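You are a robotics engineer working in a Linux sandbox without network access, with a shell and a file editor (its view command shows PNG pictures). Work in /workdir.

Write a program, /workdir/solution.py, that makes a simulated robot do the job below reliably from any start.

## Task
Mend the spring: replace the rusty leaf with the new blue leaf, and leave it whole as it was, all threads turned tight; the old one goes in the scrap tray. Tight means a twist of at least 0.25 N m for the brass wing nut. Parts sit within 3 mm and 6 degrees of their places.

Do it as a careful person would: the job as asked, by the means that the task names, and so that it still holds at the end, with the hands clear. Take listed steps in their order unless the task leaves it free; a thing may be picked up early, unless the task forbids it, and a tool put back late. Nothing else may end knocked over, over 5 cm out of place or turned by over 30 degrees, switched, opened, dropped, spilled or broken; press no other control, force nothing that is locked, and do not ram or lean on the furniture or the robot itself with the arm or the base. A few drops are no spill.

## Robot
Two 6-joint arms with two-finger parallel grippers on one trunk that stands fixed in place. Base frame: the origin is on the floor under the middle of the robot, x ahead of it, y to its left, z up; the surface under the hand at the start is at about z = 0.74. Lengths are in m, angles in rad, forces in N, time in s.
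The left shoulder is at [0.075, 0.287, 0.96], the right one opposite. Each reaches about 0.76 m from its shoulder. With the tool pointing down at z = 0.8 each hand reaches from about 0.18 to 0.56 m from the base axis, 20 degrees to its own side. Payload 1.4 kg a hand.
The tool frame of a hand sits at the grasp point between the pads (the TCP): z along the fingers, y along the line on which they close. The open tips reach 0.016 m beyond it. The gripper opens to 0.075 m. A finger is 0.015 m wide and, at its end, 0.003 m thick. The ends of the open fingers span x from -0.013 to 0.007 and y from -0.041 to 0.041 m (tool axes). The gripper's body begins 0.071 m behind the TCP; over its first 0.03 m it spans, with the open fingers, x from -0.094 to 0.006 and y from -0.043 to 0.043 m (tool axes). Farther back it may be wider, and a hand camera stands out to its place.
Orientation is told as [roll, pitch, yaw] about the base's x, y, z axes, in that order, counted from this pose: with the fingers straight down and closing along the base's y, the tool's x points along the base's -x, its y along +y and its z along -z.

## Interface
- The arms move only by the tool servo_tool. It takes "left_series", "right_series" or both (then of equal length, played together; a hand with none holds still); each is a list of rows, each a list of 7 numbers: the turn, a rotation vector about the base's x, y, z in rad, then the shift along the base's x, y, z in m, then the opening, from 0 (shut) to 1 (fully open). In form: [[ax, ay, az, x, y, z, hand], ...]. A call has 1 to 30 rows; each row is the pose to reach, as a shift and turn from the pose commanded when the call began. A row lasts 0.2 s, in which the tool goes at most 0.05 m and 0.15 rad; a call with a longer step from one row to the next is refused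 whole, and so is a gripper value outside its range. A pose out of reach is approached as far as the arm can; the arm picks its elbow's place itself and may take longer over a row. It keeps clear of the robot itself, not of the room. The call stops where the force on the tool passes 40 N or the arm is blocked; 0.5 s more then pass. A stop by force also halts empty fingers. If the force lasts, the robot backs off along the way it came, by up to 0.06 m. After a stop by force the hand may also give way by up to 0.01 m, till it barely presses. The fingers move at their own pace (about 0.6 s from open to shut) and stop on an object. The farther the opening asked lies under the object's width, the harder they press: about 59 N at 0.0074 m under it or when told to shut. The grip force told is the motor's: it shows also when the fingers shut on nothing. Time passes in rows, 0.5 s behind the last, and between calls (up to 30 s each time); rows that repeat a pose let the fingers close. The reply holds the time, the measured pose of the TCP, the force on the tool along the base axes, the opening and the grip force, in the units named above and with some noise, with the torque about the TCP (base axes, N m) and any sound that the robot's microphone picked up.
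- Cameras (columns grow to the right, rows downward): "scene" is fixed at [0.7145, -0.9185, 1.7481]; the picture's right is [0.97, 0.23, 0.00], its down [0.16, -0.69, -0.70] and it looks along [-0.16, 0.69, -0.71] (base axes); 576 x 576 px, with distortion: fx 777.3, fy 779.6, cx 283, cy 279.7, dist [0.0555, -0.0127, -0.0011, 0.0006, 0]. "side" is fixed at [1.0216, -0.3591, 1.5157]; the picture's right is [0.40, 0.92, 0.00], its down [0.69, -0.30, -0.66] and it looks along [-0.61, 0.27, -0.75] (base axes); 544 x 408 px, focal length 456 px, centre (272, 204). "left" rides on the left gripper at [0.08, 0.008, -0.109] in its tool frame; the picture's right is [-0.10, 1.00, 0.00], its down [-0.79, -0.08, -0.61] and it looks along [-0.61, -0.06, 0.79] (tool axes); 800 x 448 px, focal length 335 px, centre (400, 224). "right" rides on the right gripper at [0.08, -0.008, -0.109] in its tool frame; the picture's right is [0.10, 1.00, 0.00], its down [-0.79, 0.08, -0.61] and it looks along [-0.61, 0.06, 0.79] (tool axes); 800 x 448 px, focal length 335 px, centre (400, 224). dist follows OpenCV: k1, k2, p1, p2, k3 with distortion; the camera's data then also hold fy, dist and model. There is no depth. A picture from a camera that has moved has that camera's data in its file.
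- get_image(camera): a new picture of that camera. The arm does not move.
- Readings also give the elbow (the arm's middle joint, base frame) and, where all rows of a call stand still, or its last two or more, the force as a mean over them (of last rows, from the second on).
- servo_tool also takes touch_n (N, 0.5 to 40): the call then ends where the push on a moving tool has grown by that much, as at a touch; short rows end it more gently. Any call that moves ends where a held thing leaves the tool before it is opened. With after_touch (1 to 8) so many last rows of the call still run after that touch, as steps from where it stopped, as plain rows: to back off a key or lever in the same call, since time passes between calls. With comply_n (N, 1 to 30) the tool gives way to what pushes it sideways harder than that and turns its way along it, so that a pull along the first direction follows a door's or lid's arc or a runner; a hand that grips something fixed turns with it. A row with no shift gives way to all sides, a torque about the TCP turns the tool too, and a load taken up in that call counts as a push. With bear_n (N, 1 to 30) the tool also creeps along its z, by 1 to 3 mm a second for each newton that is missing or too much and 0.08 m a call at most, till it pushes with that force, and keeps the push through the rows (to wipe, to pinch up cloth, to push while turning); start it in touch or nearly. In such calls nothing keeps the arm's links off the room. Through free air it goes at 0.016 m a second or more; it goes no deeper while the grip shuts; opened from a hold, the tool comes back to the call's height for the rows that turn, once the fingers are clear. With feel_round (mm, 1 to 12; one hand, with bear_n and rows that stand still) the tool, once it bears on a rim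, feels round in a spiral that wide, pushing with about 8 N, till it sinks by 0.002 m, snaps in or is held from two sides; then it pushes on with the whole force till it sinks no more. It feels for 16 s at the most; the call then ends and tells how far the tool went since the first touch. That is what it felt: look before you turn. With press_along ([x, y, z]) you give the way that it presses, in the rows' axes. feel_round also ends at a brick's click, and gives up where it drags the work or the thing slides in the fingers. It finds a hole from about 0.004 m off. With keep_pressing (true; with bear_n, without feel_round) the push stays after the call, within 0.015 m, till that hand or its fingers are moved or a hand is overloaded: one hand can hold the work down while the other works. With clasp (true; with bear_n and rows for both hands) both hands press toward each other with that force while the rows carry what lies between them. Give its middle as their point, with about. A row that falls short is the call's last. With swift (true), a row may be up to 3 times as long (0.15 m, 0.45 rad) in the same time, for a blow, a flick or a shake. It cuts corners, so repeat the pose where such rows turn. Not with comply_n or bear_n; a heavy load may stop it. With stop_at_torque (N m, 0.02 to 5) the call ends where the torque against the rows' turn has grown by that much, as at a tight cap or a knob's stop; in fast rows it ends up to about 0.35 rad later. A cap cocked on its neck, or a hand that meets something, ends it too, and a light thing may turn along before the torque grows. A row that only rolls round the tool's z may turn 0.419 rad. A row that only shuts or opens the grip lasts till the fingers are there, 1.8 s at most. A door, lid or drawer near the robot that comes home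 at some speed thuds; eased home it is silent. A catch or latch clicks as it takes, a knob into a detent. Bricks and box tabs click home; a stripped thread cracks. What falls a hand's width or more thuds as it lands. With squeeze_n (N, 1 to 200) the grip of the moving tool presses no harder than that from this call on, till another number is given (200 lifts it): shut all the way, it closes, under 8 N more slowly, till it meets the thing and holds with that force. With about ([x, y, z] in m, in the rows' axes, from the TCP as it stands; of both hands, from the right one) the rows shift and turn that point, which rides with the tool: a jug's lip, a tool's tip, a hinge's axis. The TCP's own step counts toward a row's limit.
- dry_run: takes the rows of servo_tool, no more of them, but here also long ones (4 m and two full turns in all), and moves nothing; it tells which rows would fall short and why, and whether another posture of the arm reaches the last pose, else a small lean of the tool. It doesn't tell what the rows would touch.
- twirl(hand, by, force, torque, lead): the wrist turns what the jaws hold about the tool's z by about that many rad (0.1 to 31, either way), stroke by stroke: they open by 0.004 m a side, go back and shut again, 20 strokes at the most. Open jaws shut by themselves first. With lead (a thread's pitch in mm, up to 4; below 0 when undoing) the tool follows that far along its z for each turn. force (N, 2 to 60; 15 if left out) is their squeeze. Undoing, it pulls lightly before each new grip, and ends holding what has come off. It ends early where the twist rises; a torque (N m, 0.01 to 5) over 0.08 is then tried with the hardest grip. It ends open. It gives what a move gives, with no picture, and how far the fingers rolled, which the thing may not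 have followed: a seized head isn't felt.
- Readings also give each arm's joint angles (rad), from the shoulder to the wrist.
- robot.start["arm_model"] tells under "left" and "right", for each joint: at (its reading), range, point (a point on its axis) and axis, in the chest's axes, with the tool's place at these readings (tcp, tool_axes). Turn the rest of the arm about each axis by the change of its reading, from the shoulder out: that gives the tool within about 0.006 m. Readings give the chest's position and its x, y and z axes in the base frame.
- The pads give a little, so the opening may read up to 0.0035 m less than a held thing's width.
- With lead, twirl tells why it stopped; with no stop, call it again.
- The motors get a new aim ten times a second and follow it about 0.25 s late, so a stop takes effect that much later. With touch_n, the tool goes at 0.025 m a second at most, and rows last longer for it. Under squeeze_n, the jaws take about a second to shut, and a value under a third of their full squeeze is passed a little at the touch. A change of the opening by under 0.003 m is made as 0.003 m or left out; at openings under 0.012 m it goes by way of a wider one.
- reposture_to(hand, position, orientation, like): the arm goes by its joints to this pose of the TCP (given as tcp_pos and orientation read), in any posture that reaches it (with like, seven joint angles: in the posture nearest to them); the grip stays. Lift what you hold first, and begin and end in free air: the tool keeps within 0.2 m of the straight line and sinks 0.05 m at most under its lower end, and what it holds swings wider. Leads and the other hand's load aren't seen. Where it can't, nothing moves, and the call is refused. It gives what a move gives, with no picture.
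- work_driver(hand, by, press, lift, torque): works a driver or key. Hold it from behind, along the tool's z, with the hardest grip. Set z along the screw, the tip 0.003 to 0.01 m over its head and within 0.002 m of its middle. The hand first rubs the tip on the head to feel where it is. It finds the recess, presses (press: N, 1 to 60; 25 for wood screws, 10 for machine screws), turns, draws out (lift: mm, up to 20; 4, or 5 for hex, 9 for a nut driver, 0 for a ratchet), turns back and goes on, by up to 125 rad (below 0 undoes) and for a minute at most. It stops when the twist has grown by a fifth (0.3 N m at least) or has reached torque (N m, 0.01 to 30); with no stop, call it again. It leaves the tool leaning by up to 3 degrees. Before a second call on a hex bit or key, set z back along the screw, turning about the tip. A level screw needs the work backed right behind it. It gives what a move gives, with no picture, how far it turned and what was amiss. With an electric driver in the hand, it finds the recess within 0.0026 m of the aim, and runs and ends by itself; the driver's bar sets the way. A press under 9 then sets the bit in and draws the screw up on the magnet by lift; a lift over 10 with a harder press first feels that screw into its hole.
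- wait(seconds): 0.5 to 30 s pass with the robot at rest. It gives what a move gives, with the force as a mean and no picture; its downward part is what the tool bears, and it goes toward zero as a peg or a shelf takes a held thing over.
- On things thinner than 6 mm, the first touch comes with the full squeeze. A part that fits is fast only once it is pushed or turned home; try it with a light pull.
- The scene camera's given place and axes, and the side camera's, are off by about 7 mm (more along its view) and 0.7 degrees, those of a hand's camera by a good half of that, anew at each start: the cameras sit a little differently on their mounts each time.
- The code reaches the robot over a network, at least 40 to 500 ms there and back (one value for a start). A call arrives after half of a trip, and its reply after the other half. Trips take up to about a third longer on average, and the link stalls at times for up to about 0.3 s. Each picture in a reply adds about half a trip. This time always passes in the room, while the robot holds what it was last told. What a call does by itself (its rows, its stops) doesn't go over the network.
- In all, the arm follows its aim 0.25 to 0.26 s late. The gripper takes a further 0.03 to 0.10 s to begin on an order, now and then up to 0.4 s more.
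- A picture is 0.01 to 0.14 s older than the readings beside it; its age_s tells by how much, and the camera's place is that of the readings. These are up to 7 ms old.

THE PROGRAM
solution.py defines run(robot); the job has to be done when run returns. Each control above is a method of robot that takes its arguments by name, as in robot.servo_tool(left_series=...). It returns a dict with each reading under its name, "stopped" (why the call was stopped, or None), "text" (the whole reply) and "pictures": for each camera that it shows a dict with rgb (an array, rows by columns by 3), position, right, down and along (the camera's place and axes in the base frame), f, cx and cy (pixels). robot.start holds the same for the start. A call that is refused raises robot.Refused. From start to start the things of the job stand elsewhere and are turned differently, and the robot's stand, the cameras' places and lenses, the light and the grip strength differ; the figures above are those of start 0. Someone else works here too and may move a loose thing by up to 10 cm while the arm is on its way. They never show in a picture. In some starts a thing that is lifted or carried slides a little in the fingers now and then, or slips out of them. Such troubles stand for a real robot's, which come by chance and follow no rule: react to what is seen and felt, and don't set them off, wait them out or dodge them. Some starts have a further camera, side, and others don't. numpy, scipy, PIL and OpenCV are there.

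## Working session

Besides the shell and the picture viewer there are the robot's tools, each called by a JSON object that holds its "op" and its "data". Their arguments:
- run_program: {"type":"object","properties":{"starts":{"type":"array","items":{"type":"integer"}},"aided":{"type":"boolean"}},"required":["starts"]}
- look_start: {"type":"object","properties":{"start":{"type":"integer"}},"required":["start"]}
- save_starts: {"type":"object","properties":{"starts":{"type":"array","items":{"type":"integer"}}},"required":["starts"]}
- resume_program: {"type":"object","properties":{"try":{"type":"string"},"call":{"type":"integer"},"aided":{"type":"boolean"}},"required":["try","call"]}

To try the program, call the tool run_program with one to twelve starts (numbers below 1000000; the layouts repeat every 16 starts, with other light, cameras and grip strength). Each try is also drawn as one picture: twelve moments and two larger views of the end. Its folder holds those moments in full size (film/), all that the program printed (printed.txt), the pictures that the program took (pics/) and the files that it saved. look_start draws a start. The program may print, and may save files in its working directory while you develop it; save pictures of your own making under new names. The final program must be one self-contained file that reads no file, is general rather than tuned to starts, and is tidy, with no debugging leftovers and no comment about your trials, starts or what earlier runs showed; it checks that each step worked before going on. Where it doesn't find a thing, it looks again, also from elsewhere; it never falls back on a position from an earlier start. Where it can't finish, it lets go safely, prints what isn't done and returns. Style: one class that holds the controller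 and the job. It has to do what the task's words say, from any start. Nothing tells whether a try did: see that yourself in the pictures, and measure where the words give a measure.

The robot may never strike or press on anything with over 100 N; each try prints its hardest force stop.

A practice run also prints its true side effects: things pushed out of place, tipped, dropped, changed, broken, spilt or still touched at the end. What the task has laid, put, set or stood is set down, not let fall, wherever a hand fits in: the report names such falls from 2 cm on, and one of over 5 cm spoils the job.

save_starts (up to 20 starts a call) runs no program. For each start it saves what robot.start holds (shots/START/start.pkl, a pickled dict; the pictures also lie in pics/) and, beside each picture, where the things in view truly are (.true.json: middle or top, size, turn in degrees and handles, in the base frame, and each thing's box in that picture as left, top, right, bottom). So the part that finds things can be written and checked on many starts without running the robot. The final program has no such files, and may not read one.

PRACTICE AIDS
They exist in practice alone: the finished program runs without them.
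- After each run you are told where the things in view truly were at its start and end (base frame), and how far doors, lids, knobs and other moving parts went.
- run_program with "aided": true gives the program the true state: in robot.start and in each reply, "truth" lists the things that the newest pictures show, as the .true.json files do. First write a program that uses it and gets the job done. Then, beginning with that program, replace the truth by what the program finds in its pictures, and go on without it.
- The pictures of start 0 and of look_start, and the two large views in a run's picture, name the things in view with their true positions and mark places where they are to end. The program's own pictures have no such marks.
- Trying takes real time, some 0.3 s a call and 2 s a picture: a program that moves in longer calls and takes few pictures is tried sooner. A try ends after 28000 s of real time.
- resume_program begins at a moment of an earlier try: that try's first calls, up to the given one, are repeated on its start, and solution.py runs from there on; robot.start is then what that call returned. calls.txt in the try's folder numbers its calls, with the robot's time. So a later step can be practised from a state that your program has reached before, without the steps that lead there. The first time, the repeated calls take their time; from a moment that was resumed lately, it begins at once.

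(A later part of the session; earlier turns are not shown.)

View /workdir/view/a.png

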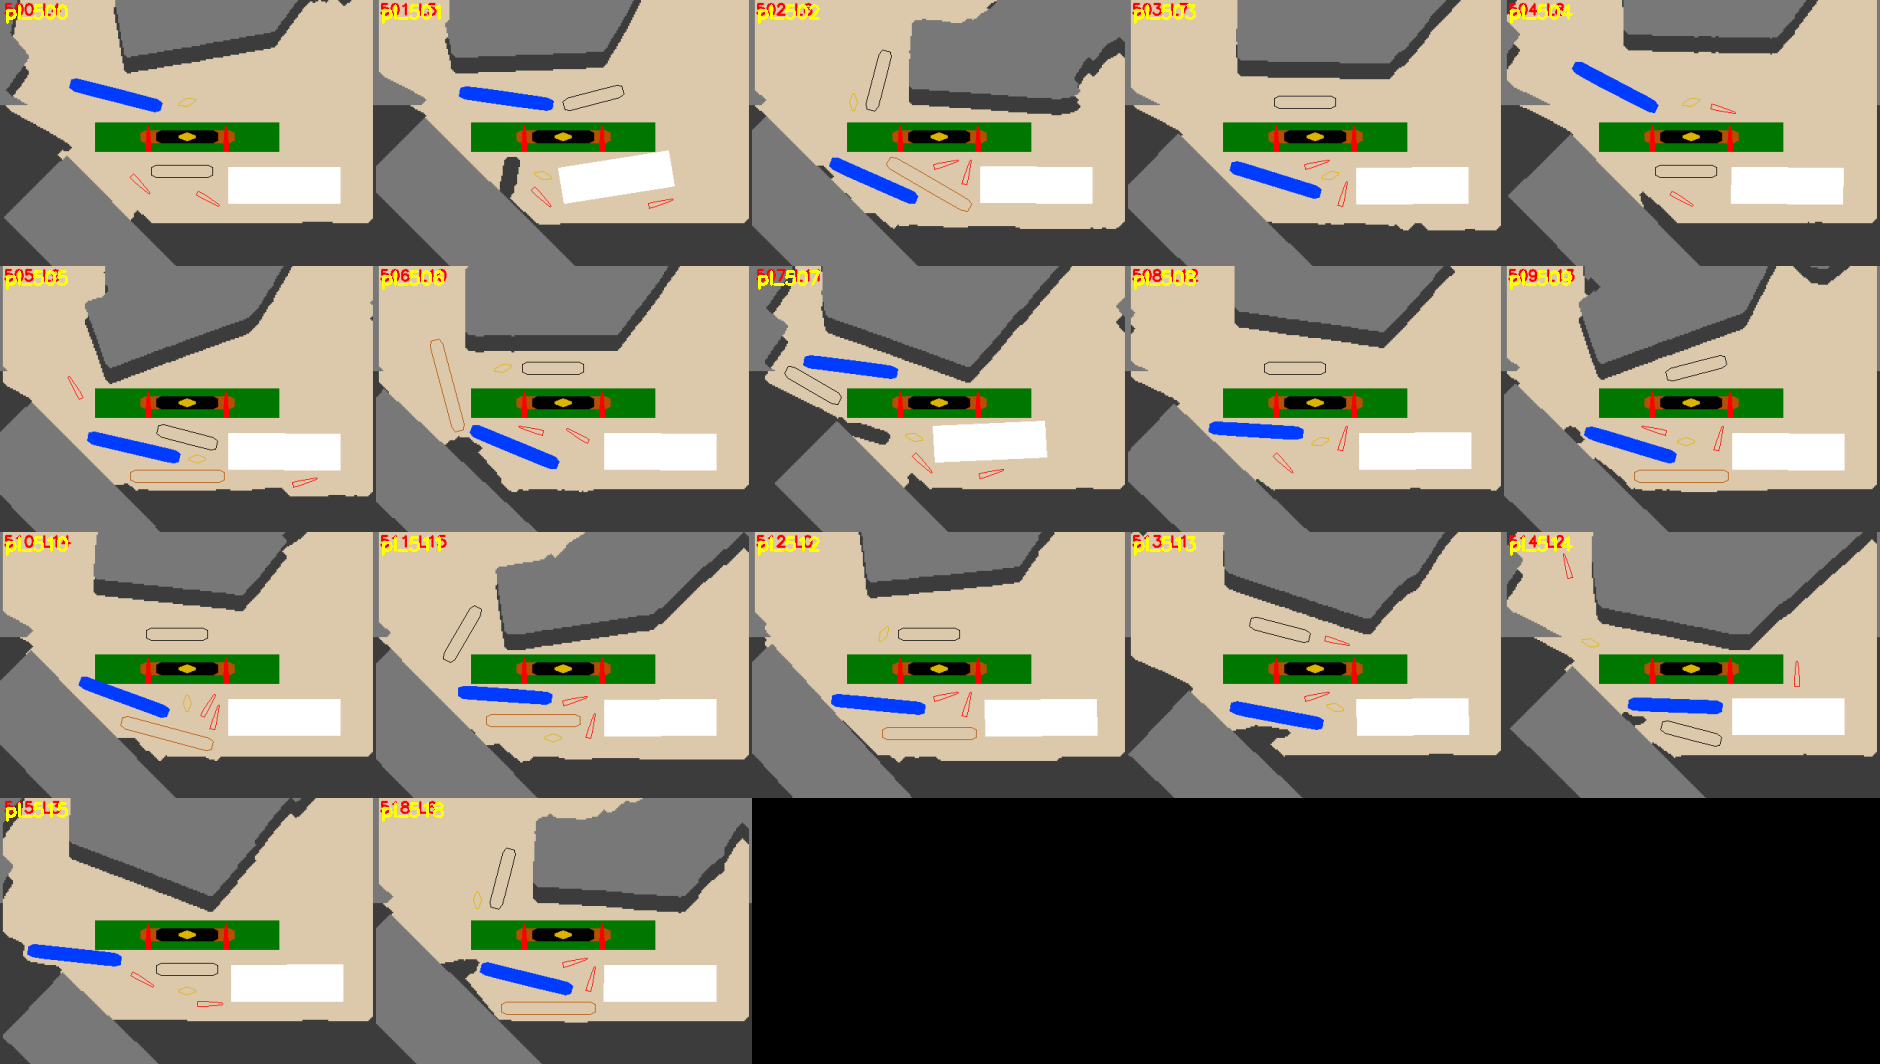

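```bash
cd /workdir && : > dev/pre.txt && cat dev/drop.txt && cat dev/from.txt && wc -l src/* && cat dev/use.sh dev/build.sh && cat solution.py
```

```text
0 0
/workdir/runs/040_start312/cp_r240.pkl 7 8
/workdir/runs/046_start413/cp_7.pkl 7 9
  269 src/a_geo.py
  286 src/b_vis.py
  168 src/c_kin.py
  683 src/d_ctl.py
  476 src/e_job.py
 1882 total
printf "import sys\nsys.path.insert(0,'/workdir/dev')\nfrom $1 import run\n" > /workdir/solution.py
cd /workdir; python3 - <<'P'
import glob
open('solution.py','w').write('\n\n\n'.join(open(f).read().strip('\n') for f in sorted(glob.glob('src/[abcd]*.py')))+'\n\n'+open('src/e_job.py').read().strip('\n')+'\n')
P
python3 -c "import solution" && wc -l solution.py; awk 'length>120{print FILENAME": "FNR": "length}' solution.py
import sys
sys.path.insert(0,'/workdir/dev')
from k import run
```

```bash
cd /workdir && cat dev/k.py && cat dev/h.py
```

```text
"""full flow with logs and a checkpoint after each step; resumes from /workdir/dev/from.txt if robot.start is not a true start"""
from h import *
from h import _print
import traceback
class K(Dev):
    first=0
    def steps(s):
        def wrap(k,title,step):
            def go():
                print('=== step',k,title);step();s.checkpoint(str(k+1));_print('%d:#%d'%(k,s.robot.n),end=' ');s.dump()
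            return title,go
        return [wrap(k,*e) for k,e in enumerate(super().steps())][s.first:s.last]
    def recover(s):
        super().recover();s.checkpoint('r%d'%s.robot.n)
    drops=None
    flip=()
    def stack(s,name):
        s.fake=name if name in s.flip else None
        super().stack(name)
    fake=None
    def upright(s,name): return name!=s.fake and super().upright(name)
    def turn_over(s,name):
        _print('[#%d turn %s]'%(s.robot.n,name),end=' ')
        super().turn_over(name);s.fake=None;s.flip=[n for n in s.flip if n!=name]
    def play(s,hand,commands,**o):
        """dev: lets go on purpose now and then, to practise the recovery"""
        arm=s.arms[hand]
        if s.drops is None:
            a=open('/workdir/dev/drop.txt').read().split();s.chance,s.drops,s.which=float(a[0]),int(a[1]),a[2:]
            s.rng=np.random.default_rng(int(abs(s.base[0,3])*1e4)%100000+s.robot.n+int(time.time()))
        if arm.held and s.upright(arm.held) and s.drops and len(commands)>3 and (not s.which or any(w in arm.held for w in s.which)) and not o:
            P=[s.tool(hand,j)@s.parts[arm.held].pose for j in commands]
            if norm(P[-1][:3,3]-s.place_of(arm.held)[:3,3])>28 and max(p[2,3] for p in P)>32 and s.rng.random()<s.chance:
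                ok=[i for i in range(1,min(len(P),14)) if P[i][2,3]>28 and not(s.parts[arm.held].fitted and 'pin' in arm.held and P[i][1,3]>-95)]
                if ok:
                    r=s.rng.choice(ok);s.drops-=1
                    stop=super().play(hand,commands[:r+1])
                    if stop: return stop
                    print('  #%d DROP'%s.robot.n,arm.held,fmt(s.place_of(arm.held)));_print('[#%d DROP %s at %s]'%(s.robot.n,arm.held,s.place_of(arm.held)[:3,3].round()),end=' ')
                    arm.opening=s.parts[arm.held].width+7;super().play(hand,commands[r:r+3]);arm.aim=arm.joints
                    return 'dropped'
        return super().play(hand,commands,**o)
    def attempt(s,action):
        def go():
            try: action()
            except Exception as e:
                print('!! #%d'%s.robot.n,traceback.format_exc());_print('[#%d %s]'%(s.robot.n,str(e)[:90]),end=' ');raise
        return super().attempt(go)
def run(robot):
    t=time.time()
    if robot.start['time']>1:
        L=[l.split() for l in open('/workdir/dev/from.txt') if l.strip()]
        def miss(l):
            r=pickle.load(open(l[0],'rb'))[1]['reply'];return sum(norm(np.subtract(r[h+'_tcp_pos'],robot.start[h+'_tcp_pos'])) for h in HANDS)+1e-4*abs(r['time']-robot.start['time'])
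        path,first,*last=min(L,key=miss)
        s=K.restore(robot,path);s.drops=None;s.first=int(first);s.last=int(last[0]) if last else 99
    else: s=K(Spy(robot));s.last=99
    exec(open('/workdir/dev/pre.txt').read())
    try: s.mend()
    finally: s.dump();_print('t=%.0f real=%.0f'%(s.reply['time'],time.time()-t))
"""dev harness: loads src, logs fits and moves"""
import sys,pickle,json,time,os,glob
sys.path.insert(0,'/workdir/dev')
SRC=''.join(open(f).read() for f in sorted(glob.glob('/workdir/src/*.py')))
open('/tmp/all_src.py','w').write(SRC)
exec(compile(SRC,'/tmp/all_src.py','exec'))
np.set_printoptions(precision=2,suppress=True,linewidth=200)
def fmt(P):
    return '(%.1f %.1f %.1f | %s)'%(*P[:3,3],' '.join('%.1f'%a for a in Rotation.from_matrix(P[:3,:3]).as_euler('xyz',True)))
def fg(g): return '[%.1f %.1f %.1f | %.2f %.2f %.2f]'%(*g[:3],*np.degrees(g[3:]))
_print=print;QUIET=[True]
def print(*a,**k):
    if QUIET[0]:
        with open('log.txt','a') as f: _print(*a,file=f)
    else: _print(*a,**k)
FITS=[];_fit=fit
def fit(view,bodies,names,anchor,cov,riders=()):
    t=time.time();r=_fit(view,bodies,names,anchor,cov,riders);
    print('    fit',getattr(view,'tag',''),names[0],'n',len(r.points),'score %.2f agree %.2f'%(r.score,r.agreement),fg(r.step),'%.1fs'%(time.time()-t))
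    if hasattr(view,'tag'):
        if not hasattr(view,'ov'): view.ov=cv2.resize((255*(view.rgb[:,:,::-1]/255.)**.8).astype(np.uint8),None,fx=2,fy=2,interpolation=cv2.INTER_CUBIC)
        for q in project(view,r.points): cv2.circle(view.ov,tuple(int(v*16) for v in (q+.5)*2-.5),14,(0,255,255) if 'stand' in names else (255,0,255),-1,cv2.LINE_AA,4)
        cv2.imwrite('ov_%s.jpg'%view.tag,view.ov,[1,88])
    return r
_rp=read_picture;TAG=[None]
def read_picture(p,*a):
    v=_rp(p,*a)
    if TAG[0]: v.tag=TAG[0];TAG[0]=None
    return v
class Spy:
    def __init__(s,r,n=0): s._r=r;s.start=r.start;s.Refused=getattr(r,'Refused',Exception);s.n=n;s.log=[]
    def __getattr__(s,name):
        f=getattr(s._r,name)
        def g(**k):
            s.n+=1;r=f(**k);s.log.append((s.n,name,k,{a:b for a,b in r.items() if a not in('pictures','arm_model')}));s.last=r;return r
        return g
class Dev(SpringMender):
    verbose=True
    def look(s,camera,picture=None):
        TAG[0]='%03d_%s'%(s.robot.n+(picture is None),camera);return super().look(camera,picture)
    def truth(s):
        T=s.robot.last.get('truth',[]) if hasattr(s.robot,'last') else []
        return T
    def learn(s,node,true_pose,cov):
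        if not hasattr(s,'allsight'): s.allsight=[]
        s.allsight.append(node);node.call=s.robot.n;super().learn(node,true_pose,cov)
    def measure(s,view,name,cov,*a):
        if QUIET[0] and hasattr(view,'tag'): pickle.dump(({k:v for k,v in vars(view).items() if k not in('maps','shade','ov')},s.bodies(view),name,cov),open('m_%s_%s.pkl'%(view.tag,name.replace(' ','')),'wb'))
        r=super().measure(view,name,cov,*a);print('    meas',name,'%.2f'%r,fmt(s.place_of(name)),('in hand '+fmt(s.parts[name].pose)) if any(a.held==name for a in s.arms.values()) else '');return r
    def drive(s,hand,*goals,**k):
        r=super().drive(hand,*goals,**k)
        if s.verbose or r: print('  #%d t%.0f %s -> (%.0f %.0f %.0f) off'%(s.robot.n,s.reply['time'],hand[0],*goals[-1][:3,3]),fg(gap(goals[-1],s.tool(hand))),'F',(s.base[:3,:3]@s.reply[hand+'_force']).round(0),'M',(s.base[:3,:3]@s.reply[hand+'_moment']).round(2),'w %.1f'%s.arms[hand].width,r or '','SHORT' if s.fell_short() else '')
        return r
    def set_opening(s,hand,o):
        super().set_opening(hand,o);w=s.arms[hand].width;print('  #%d open %s %.0f -> %.1f f %.0f'%(s.robot.n,hand,o,w,s.reply[hand+'_grasp_force']));return w
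    def checkpoint(s,name):
        print('== checkpoint',name,'call',s.robot.n)
        pickle.dump((s.robot.n,{k:v for k,v in s.__dict__.items() if k!='robot'}),open('cp_%s.pkl'%name,'wb'))
    @classmethod
    def restore(cls,robot,path):
        n,d=pickle.load(open(path,'rb'));s=cls.__new__(cls);s.__dict__.update(d);s.robot=Spy(robot,n)
        fresh=SpringMender(type('R',(),{'start':pickle.load(open('/workdir/shots/0/start.pkl','rb'))}))
        for k,p in fresh.parts.items():
            for a in ('pose','fitted','spot','last_seen','floor'): setattr(p,a,getattr(s.parts[k],a,getattr(p,a)))
            if np.ndim(p.last_seen)<2: p.last_seen=shift(*p.last_seen)
            if 'leaf' in k: vars(p).update(min(p.lies,key=lambda l:norm(l['rest']-s.parts[k].rest)))
            if k=='nut' and hasattr(s,'strokes'):
                p.grips[:]=s.parts[k].lies[0]['grips'] if hasattr(s.parts[k],'lies') else s.parts[k].grips;p.fitters=[s.strokes.hand]
                if hasattr(s.parts[k],'lies'): vars(p).update(min(p.lies,key=lambda l:norm(l['rest']-s.parts[k].rest)))
        s.parts=fresh.parts
        for k,v in fresh.__dict__.items(): s.__dict__.setdefault(k,v)
        if not s.woods:
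            for f in glob.glob(os.path.dirname(path)+'/pics/000_*.png'):
                p=json.load(open(f[:-4]+'.json'));p['rgb']=cv2.imread(f)[:,:,::-1];s.woods[f.split('_')[-1][:-4]]=read_picture(p).wood
        for h in HANDS:
            s.arms[h].limits=fresh.arms[h].limits*0+s.arms[h].limits;s.arms[h].limits[0,2]=LEAST_ELBOW
            for k,v in vars(fresh.arms[h]).items(): vars(s.arms[h]).setdefault(k,v)
        return s
    def dump(s): pickle.dump((s.robot.log,getattr(s,'allsight',[]),s.base,s.arms),open('log.pkl','wb'))
```

{"op": "run_program", "data": {"starts": [600,601,602,603,604,605,606,607,608,609,610,614]}}

```text
start 600: the program ran to its end; ended at 1152 s after 536 calls; force stops 0; side effects: none; picture: runs/052_start600/film.png
truly, at the start (base frame, m): long black leaf middle [0.4, 0.187, 0.804], turned -45.0 degrees; blue leaf middle [0.348, 0.264, 0.749], turned -133.0 degrees; short black leaf middle [0.4, 0.187, 0.826], turned -45.0 degrees; red clip pin middle [0.318, 0.259, 0.824], turned -45.0 degrees; red clip pin middle [0.471, 0.106, 0.824], turned -45.0 degrees; brass wing nut middle [0.4, 0.187, 0.844], turned -45.0 degrees; rusty leaf middle [0.4, 0.187, 0.815], turned -45.0 degrees; scrap top [0.495, -0.099, 0.744], turned -45.0 degrees; scrap tray middle [0.495, -0.099, 0.752], turned -45.0 degrees; leaflet middle [0.651, 0.402, 0.873], turned -46.0 degrees
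truly, at the end (base frame, m): long black leaf middle [0.399, 0.187, 0.804], turned -45.0 degrees; blue leaf middle [0.4, 0.187, 0.815], turned 135.0 degrees; short black leaf middle [0.4, 0.187, 0.826], turned -45.0 degrees; red clip pin middle [0.318, 0.259, 0.824], turned -45.0 degrees; red clip pin middle [0.471, 0.107, 0.824], turned -45.0 degrees; brass wing nut middle [0.4, 0.187, 0.844], turned 37.0 degrees; rusty leaf middle [0.481, -0.085, 0.753], turned -45.0 degrees; scrap top [0.495, -0.099, 0.744], turned -45.0 degrees; leaflet middle [0.651, 0.402, 0.873], turned -46.0 degrees; scrap tray middle [0.495, -0.099, 0.752], turned -45.0 degrees
0:#13 1:#28 2:#44 3:#59 4:#183 5:#200 6:#218 7:#267 8:#295 9:#431 10:#492 11:#535 12:#535 13:#536 t=1152 real=1070

start 601: the program ran to its end; ended at 1176 s after 582 calls; force stops 0; side effects: none; picture: runs/052_start601/film.png
truly, at the start (base frame, m): long black leaf middle [0.47, 0.117, 0.804], turned -45.0 degrees; blue leaf middle [0.263, 0.12, 0.749], turned -48.0 degrees; short black leaf middle [0.47, 0.117, 0.826], turned -45.0 degrees; red clip pin middle [0.389, 0.189, 0.824], turned -45.0 degrees; red clip pin middle [0.542, 0.036, 0.824], turned -45.0 degrees; brass wing nut middle [0.47, 0.117, 0.844], turned -45.0 degrees; rusty leaf middle [0.47, 0.117, 0.815], turned -45.0 degrees; scrap top [0.566, -0.169, 0.744], turned -45.0 degrees; leaflet middle [0.58, 0.308, 0.873], turned -25.0 degrees; scrap tray middle [0.566, -0.169, 0.752], turned -45.0 degrees
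truly, at the end (base frame, m): long black leaf middle [0.47, 0.117, 0.804], turned -45.0 degrees; blue leaf middle [0.469, 0.117, 0.815], turned -45.0 degrees; short black leaf middle [0.471, 0.116, 0.826], turned -45.0 degrees; red clip pin middle [0.389, 0.189, 0.824], turned -45.0 degrees; red clip pin middle [0.542, 0.036, 0.824], turned -45.0 degrees; brass wing nut middle [0.47, 0.117, 0.844], turned 41.0 degrees; rusty leaf middle [0.553, -0.163, 0.753], turned 139.0 degrees; scrap top [0.566, -0.169, 0.744], turned -45.0 degrees; leaflet middle [0.58, 0.308, 0.873], turned -25.0 degrees; scrap tray middle [0.566, -0.169, 0.752], turned -45.0 degrees
0:#13 1:#28 2:#43 3:#60 4:#210 5:#227 6:#268 7:#306 8:#341 9:#480 10:#525 11:#581 12:#581 13:#582 t=1176 real=1049

start 602: the program ran to its end; ended at 1298 s after 650 calls; force stops 0; side effects: none; picture: runs/052_start602/film.png
truly, at the start (base frame, m): long black leaf middle [0.47, 0.046, 0.804], turned -45.0 degrees; blue leaf middle [0.259, 0.111, 0.749], turned -38.0 degrees; short black leaf middle [0.47, 0.046, 0.826], turned -45.0 degrees; red clip pin middle [0.389, 0.118, 0.824], turned -45.0 degrees; red clip pin middle [0.542, -0.035, 0.824], turned -45.0 degrees; brass wing nut middle [0.47, 0.046, 0.844], turned -45.0 degrees; rusty leaf middle [0.47, 0.046, 0.815], turned -45.0 degrees; scrap top [0.566, -0.24, 0.744], turned -45.0 degrees; scrap tray middle [0.566, -0.24, 0.752], turned -45.0 degrees; leaflet middle [0.594, 0.259, 0.873], turned -45.0 degrees
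truly, at the end (base frame, m): long black leaf middle [0.47, 0.046, 0.804], turned -45.0 degrees; blue leaf middle [0.47, 0.046, 0.815], turned -45.0 degrees; short black leaf middle [0.47, 0.047, 0.826], turned -45.0 degrees; red clip pin middle [0.389, 0.118, 0.824], turned -45.0 degrees; red clip pin middle [0.542, -0.034, 0.824], turned -45.0 degrees; brass wing nut middle [0.47, 0.046, 0.844], turned 31.0 degrees; rusty leaf middle [0.551, -0.228, 0.753], turned -41.0 degrees; scrap top [0.566, -0.24, 0.744], turned -45.0 degrees; leaflet middle [0.594, 0.259, 0.873], turned -45.0 degrees; scrap tray middle [0.566, -0.24, 0.752], turned -45.0 degrees
0:#13 1:#34 2:#49 3:#65 4:#215 5:#237 [#246 stopped in row 6 (left hand): the held thing left the tool; the commanded pose is now the ] 6:#275 7:#334 8:#399 9:#553 10:#601 11:#649 12:#649 13:#650 t=1298 real=1171

start 603: the program ran to its end; ended at 1082 s after 516 calls; force stops 0; side effects: none; picture: runs/052_start603/film.png
truly, at the start (base frame, m): long black leaf middle [0.4, 0.258, 0.804], turned -45.0 degrees; blue leaf middle [0.169, 0.404, 0.749], turned -62.0 degrees; short black leaf middle [0.4, 0.258, 0.826], turned -45.0 degrees; red clip pin middle [0.318, 0.33, 0.824], turned -45.0 degrees; red clip pin middle [0.471, 0.177, 0.824], turned -45.0 degrees; brass wing nut middle [0.4, 0.258, 0.844], turned -45.0 degrees; rusty leaf middle [0.4, 0.258, 0.815], turned -45.0 degrees; scrap top [0.422, 0.081, 0.744], turned -43.0 degrees; leaflet middle [0.491, 0.47, 0.873], turned -65.0 degrees; scrap tray middle [0.422, 0.081, 0.752], turned -43.0 degrees
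truly, at the end (base frame, m): long black leaf middle [0.4, 0.258, 0.804], turned -45.0 degrees; blue leaf middle [0.399, 0.259, 0.815], turned 135.0 degrees; short black leaf middle [0.399, 0.258, 0.826], turned -45.0 degrees; red clip pin middle [0.318, 0.33, 0.824], turned -45.0 degrees; red clip pin middle [0.471, 0.177, 0.824], turned -45.0 degrees; brass wing nut middle [0.4, 0.258, 0.844], turned 52.0 degrees; rusty leaf middle [0.412, 0.09, 0.753], turned -46.0 degrees; scrap top [0.422, 0.081, 0.744], turned -42.0 degrees; leaflet middle [0.491, 0.47, 0.873], turned -65.0 degrees; scrap tray middle [0.422, 0.081, 0.752], turned -42.0 degrees
0:#13 1:#29 2:#44 3:#59 4:#183 5:#200 6:#220 7:#264 8:#292 9:#428 10:#468 11:#515 12:#515 13:#516 t=1082 real=1006

start 604: the program ran to its end; ended at 1068 s after 505 calls; force stops 0; side effects: none; picture: runs/052_start604/film.png
truly, at the start (base frame, m): long black leaf middle [0.435, 0.152, 0.804], turned -45.0 degrees; blue leaf middle [0.264, 0.213, 0.749], turned -48.0 degrees; short black leaf middle [0.435, 0.152, 0.826], turned -45.0 degrees; red clip pin middle [0.354, 0.224, 0.824], turned -45.0 degrees; red clip pin middle [0.507, 0.071, 0.824], turned -45.0 degrees; brass wing nut middle [0.435, 0.152, 0.844], turned -45.0 degrees; rusty leaf middle [0.435, 0.152, 0.815], turned -45.0 degrees; scrap top [0.53, -0.134, 0.744], turned -45.0 degrees; scrap tray middle [0.53, -0.134, 0.752], turned -45.0 degrees; leaflet middle [0.626, 0.35, 0.873], turned -53.0 degrees
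truly, at the end (base frame, m): long black leaf middle [0.435, 0.152, 0.804], turned -45.0 degrees; blue leaf middle [0.435, 0.152, 0.815], turned -45.0 degrees; short black leaf middle [0.435, 0.152, 0.826], turned -45.0 degrees; red clip pin middle [0.354, 0.224, 0.824], turned -44.0 degrees; red clip pin middle [0.506, 0.072, 0.824], turned -45.0 degrees; brass wing nut middle [0.435, 0.152, 0.844], turned 29.0 degrees; rusty leaf middle [0.52, -0.125, 0.753], turned -45.0 degrees; scrap top [0.53, -0.134, 0.744], turned -45.0 degrees; leaflet middle [0.626, 0.35, 0.873], turned -53.0 degrees; scrap tray middle [0.53, -0.134, 0.752], turned -45.0 degrees
0:#13 1:#13 2:#30 3:#46 4:#178 5:#196 6:#216 7:#245 8:#275 9:#416 10:#457 11:#504 12:#504 13:#505 t=1068 real=983

start 605: the program ran to its end; ended at 1326 s after 646 calls; force stops 0; side effects: none; picture: runs/052_start605/film.png
truly, at the start (base frame, m): long black leaf middle [0.47, 0.046, 0.804], turned -45.0 degrees; blue leaf middle [0.24, 0.139, 0.749], turned -52.0 degrees; short black leaf middle [0.47, 0.046, 0.826], turned -45.0 degrees; red clip pin middle [0.389, 0.118, 0.824], turned -45.0 degrees; red clip pin middle [0.542, -0.035, 0.824], turned -45.0 degrees; brass wing nut middle [0.47, 0.046, 0.844], turned -45.0 degrees; rusty leaf middle [0.47, 0.046, 0.815], turned -45.0 degrees; scrap top [0.566, -0.24, 0.744], turned -45.0 degrees; leaflet middle [0.565, 0.268, 0.873], turned -25.0 degrees; scrap tray middle [0.566, -0.24, 0.752], turned -45.0 degrees
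truly, at the end (base frame, m): long black leaf middle [0.47, 0.046, 0.804], turned -45.0 degrees; blue leaf middle [0.47, 0.047, 0.815], turned -45.0 degrees; short black leaf middle [0.469, 0.046, 0.826], turned -45.0 degrees; red clip pin middle [0.39, 0.117, 0.824], turned -45.0 degrees; red clip pin middle [0.542, -0.034, 0.824], turned -45.0 degrees; brass wing nut middle [0.47, 0.046, 0.844], turned 27.0 degrees; rusty leaf middle [0.554, -0.231, 0.753], turned -41.0 degrees; scrap top [0.566, -0.24, 0.744], turned -45.0 degrees; leaflet middle [0.565, 0.268, 0.873], turned -25.0 degrees; scrap tray middle [0.566, -0.24, 0.752], turned -45.0 degrees
0:#13 1:#39 2:#56 3:#72 4:#207 5:#225 6:#267 7:#297 8:#324 9:#492 10:#539 11:#645 12:#645 13:#646 t=1326 real=1150

start 606: the program ran to its end; ended at 1198 s after 622 calls; force stops 0; side effects: none; picture: runs/052_start606/film.png
truly, at the start (base frame, m): long black leaf middle [0.435, 0.081, 0.804], turned -45.0 degrees; blue leaf middle [0.255, 0.15, 0.749], turned -65.0 degrees; short black leaf middle [0.435, 0.081, 0.826], turned -45.0 degrees; red clip pin middle [0.354, 0.153, 0.824], turned -45.0 degrees; red clip pin middle [0.507, 0.0, 0.824], turned -45.0 degrees; brass wing nut middle [0.435, 0.081, 0.844], turned -45.0 degrees; rusty leaf middle [0.435, 0.081, 0.815], turned -45.0 degrees; scrap top [0.53, -0.205, 0.744], turned -45.0 degrees; leaflet middle [0.602, 0.306, 0.873], turned -51.0 degrees; scrap tray middle [0.53, -0.205, 0.752], turned -45.0 degrees
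truly, at the end (base frame, m): long black leaf middle [0.435, 0.081, 0.804], turned -45.0 degrees; blue leaf middle [0.435, 0.081, 0.815], turned -45.0 degrees; short black leaf middle [0.434, 0.081, 0.826], turned -45.0 degrees; red clip pin middle [0.354, 0.153, 0.824], turned -45.0 degrees; red clip pin middle [0.506, 0.001, 0.824], turned -45.0 degrees; brass wing nut middle [0.435, 0.081, 0.844], turned 32.0 degrees; rusty leaf middle [0.518, -0.194, 0.753], turned 139.0 degrees; scrap top [0.53, -0.205, 0.744], turned -45.0 degrees; leaflet middle [0.602, 0.306, 0.873], turned -51.0 degrees; scrap tray middle [0.53, -0.205, 0.752], turned -45.0 degrees
0:#13 1:#13 2:#28 3:#43 4:#173 5:#191 6:#232 7:#298 8:#376 9:#518 10:#567 11:#621 12:#621 13:#622 t=1198 real=1115

start 607: the program ran to its end; ended at 1776 s after 801 calls; force stops 0; side effects: none; picture: runs/052_start607/film.png
truly, at the start (base frame, m): long black leaf middle [0.47, 0.046, 0.804], turned -45.0 degrees; blue leaf middle [0.305, 0.108, 0.749], turned -49.0 degrees; short black leaf middle [0.47, 0.046, 0.826], turned -45.0 degrees; red clip pin middle [0.389, 0.118, 0.824], turned -45.0 degrees; red clip pin middle [0.542, -0.035, 0.824], turned -45.0 degrees; brass wing nut middle [0.47, 0.046, 0.844], turned -45.0 degrees; rusty leaf middle [0.47, 0.046, 0.815], turned -45.0 degrees; scrap top [0.566, -0.24, 0.744], turned -45.0 degrees; scrap tray middle [0.566, -0.24, 0.752], turned -45.0 degrees; leaflet middle [0.615, 0.146, 0.873], turned -36.0 degrees
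truly, at the end (base frame, m): long black leaf middle [0.47, 0.046, 0.804], turned -45.0 degrees; blue leaf middle [0.469, 0.046, 0.815], turned -45.0 degrees; short black leaf middle [0.47, 0.046, 0.826], turned -46.0 degrees; red clip pin middle [0.389, 0.118, 0.824], turned -45.0 degrees; red clip pin middle [0.541, -0.035, 0.824], turned -45.0 degrees; brass wing nut middle [0.47, 0.046, 0.844], turned -96.0 degrees; rusty leaf middle [0.55, -0.23, 0.753], turned -41.0 degrees; scrap top [0.566, -0.24, 0.744], turned -45.0 degrees; scrap tray middle [0.566, -0.24, 0.752], turned -45.0 degrees; leaflet middle [0.615, 0.146, 0.873], turned -36.0 degrees
0:#13 1:#13 2:#31 3:#47 4:#184 5:#201 6:#243 7:#282 8:#346 9:#505 10:#643 11:#800 12:#800 13:#801 t=1775 real=1417

start 608: the program ran to its end; ended at 1302 s after 605 calls; force stops 0; side effects: none; picture: runs/052_start608/film.png
truly, at the start (base frame, m): long black leaf middle [0.47, 0.046, 0.804], turned -45.0 degrees; blue leaf middle [0.281, 0.096, 0.749], turned -50.0 degrees; short black leaf middle [0.47, 0.046, 0.826], turned -45.0 degrees; red clip pin middle [0.389, 0.118, 0.824], turned -45.0 degrees; red clip pin middle [0.542, -0.035, 0.824], turned -45.0 degrees; brass wing nut middle [0.47, 0.046, 0.844], turned -45.0 degrees; rusty leaf middle [0.47, 0.046, 0.815], turned -45.0 degrees; scrap top [0.566, -0.24, 0.744], turned -45.0 degrees; scrap tray middle [0.566, -0.24, 0.752], turned -45.0 degrees
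truly, at the end (base frame, m): long black leaf middle [0.47, 0.046, 0.804], turned -45.0 degrees; blue leaf middle [0.469, 0.046, 0.815], turned -45.0 degrees; short black leaf middle [0.47, 0.046, 0.826], turned -45.0 degrees; red clip pin middle [0.39, 0.117, 0.824], turned -45.0 degrees; red clip pin middle [0.542, -0.035, 0.824], turned -44.0 degrees; brass wing nut middle [0.47, 0.046, 0.844], turned 26.0 degrees; rusty leaf middle [0.553, -0.229, 0.753], turned -41.0 degrees; scrap top [0.566, -0.24, 0.744], turned -45.0 degrees; scrap tray middle [0.566, -0.24, 0.752], turned -45.0 degrees; leaflet middle [0.69, 0.267, 0.873], turned -39.0 degrees
0:#13 1:#13 2:#30 3:#48 4:#189 5:#208 6:#260 7:#294 8:#331 9:#500 10:#546 11:#604 12:#604 13:#605 t=1302 real=1110

start 609: the program ran to its end; ended at 1143 s after 510 calls; force stops 0; side effects: none; picture: runs/052_start609/film.png
truly, at the start (base frame, m): long black leaf middle [0.435, 0.223, 0.804], turned -45.0 degrees; blue leaf middle [0.24, 0.177, 0.749], turned -36.0 degrees; short black leaf middle [0.435, 0.223, 0.826], turned -45.0 degrees; red clip pin middle [0.354, 0.294, 0.824], turned -45.0 degrees; red clip pin middle [0.507, 0.142, 0.824], turned -45.0 degrees; brass wing nut middle [0.435, 0.223, 0.844], turned -45.0 degrees; rusty leaf middle [0.435, 0.223, 0.815], turned -45.0 degrees; scrap top [0.53, -0.064, 0.744], turned -45.0 degrees; scrap tray middle [0.53, -0.064, 0.752], turned -45.0 degrees; leaflet middle [0.594, 0.416, 0.873], turned -63.0 degrees
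truly, at the end (base frame, m): long black leaf middle [0.435, 0.223, 0.804], turned -45.0 degrees; blue leaf middle [0.434, 0.223, 0.815], turned -45.0 degrees; short black leaf middle [0.435, 0.223, 0.826], turned -45.0 degrees; red clip pin middle [0.353, 0.294, 0.824], turned -44.0 degrees; red clip pin middle [0.506, 0.142, 0.824], turned -45.0 degrees; brass wing nut middle [0.435, 0.223, 0.844], turned 55.0 degrees; rusty leaf middle [0.516, -0.05, 0.753], turned -45.0 degrees; scrap top [0.53, -0.064, 0.744], turned -45.0 degrees; leaflet middle [0.594, 0.416, 0.873], turned -63.0 degrees
0:#13 1:#27 2:#43 3:#62 4:#196 5:#213 6:#232 7:#262 8:#289 9:#431 10:#469 11:#509 12:#509 13:#510 t=1143 real=1045

start 610: the program ran to its end; ended at 1259 s after 529 calls; force stops 0; side effects: none; picture: runs/052_start610/film.png
truly, at the start (base frame, m): long black leaf middle [0.4, 0.187, 0.804], turned -45.0 degrees; blue leaf middle [0.267, 0.146, 0.749], turned -37.0 degrees; short black leaf middle [0.4, 0.187, 0.826], turned -45.0 degrees; red clip pin middle [0.318, 0.259, 0.824], turned -45.0 degrees; red clip pin middle [0.471, 0.106, 0.824], turned -45.0 degrees; brass wing nut middle [0.4, 0.187, 0.844], turned -45.0 degrees; rusty leaf middle [0.4, 0.187, 0.815], turned -45.0 degrees; scrap top [0.495, -0.099, 0.744], turned -45.0 degrees; leaflet middle [0.5, 0.342, 0.873], turned -57.0 degrees; scrap tray middle [0.495, -0.099, 0.752], turned -45.0 degrees
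truly, at the end (base frame, m): long black leaf middle [0.4, 0.187, 0.804], turned -45.0 degrees; blue leaf middle [0.4, 0.188, 0.815], turned -45.0 degrees; short black leaf middle [0.399, 0.187, 0.826], turned -46.0 degrees; red clip pin middle [0.318, 0.259, 0.824], turned -45.0 degrees; red clip pin middle [0.471, 0.107, 0.824], turned -45.0 degrees; brass wing nut middle [0.4, 0.187, 0.844], turned 37.0 degrees; rusty leaf middle [0.487, -0.09, 0.753], turned -45.0 degrees; scrap top [0.495, -0.099, 0.744], turned -45.0 degrees; leaflet middle [0.5, 0.342, 0.873], turned -57.0 degrees; scrap tray middle [0.495, -0.099, 0.752], turned -45.0 degrees
0:#13 1:#31 2:#47 3:#64 4:#191 5:#208 6:#235 7:#263 [#270 stopped in row 5 (left hand): the held thing left the tool; the commanded pose is now the ] 8:#308 9:#444 10:#484 11:#528 12:#528 13:#529 t=1259 real=1126

start 614: the program ran to its end; ended at 1440 s after 580 calls; force stops 0; side effects: none; picture: runs/052_start614/film.png
truly, at the start (base frame, m): long black leaf middle [0.47, 0.046, 0.804], turned -45.0 degrees; blue leaf middle [0.255, 0.145, 0.749], turned -39.0 degrees; short black leaf middle [0.47, 0.046, 0.826], turned -45.0 degrees; red clip pin middle [0.389, 0.118, 0.824], turned -45.0 degrees; red clip pin middle [0.542, -0.035, 0.824], turned -45.0 degrees; brass wing nut middle [0.47, 0.046, 0.844], turned -45.0 degrees; rusty leaf middle [0.47, 0.046, 0.815], turned -45.0 degrees; scrap top [0.566, -0.24, 0.744], turned -45.0 degrees; scrap tray middle [0.566, -0.24, 0.752], turned -45.0 degrees
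truly, at the end (base frame, m): long black leaf middle [0.47, 0.046, 0.804], turned -45.0 degrees; blue leaf middle [0.47, 0.047, 0.815], turned -45.0 degrees; short black leaf middle [0.47, 0.046, 0.826], turned -45.0 degrees; red clip pin middle [0.389, 0.118, 0.824], turned -45.0 degrees; red clip pin middle [0.542, -0.034, 0.824], turned -45.0 degrees; brass wing nut middle [0.47, 0.046, 0.844], turned 25.0 degrees; rusty leaf middle [0.553, -0.228, 0.753], turned 139.0 degrees; scrap top [0.566, -0.24, 0.744], turned -45.0 degrees; scrap tray middle [0.566, -0.24, 0.752], turned -45.0 degrees
0:#13 1:#27 2:#42 3:#60 4:#202 5:#220 6:#261 7:#293 8:#340 9:#495 10:#532 11:#579 12:#579 13:#580 t=1440 real=1163
```

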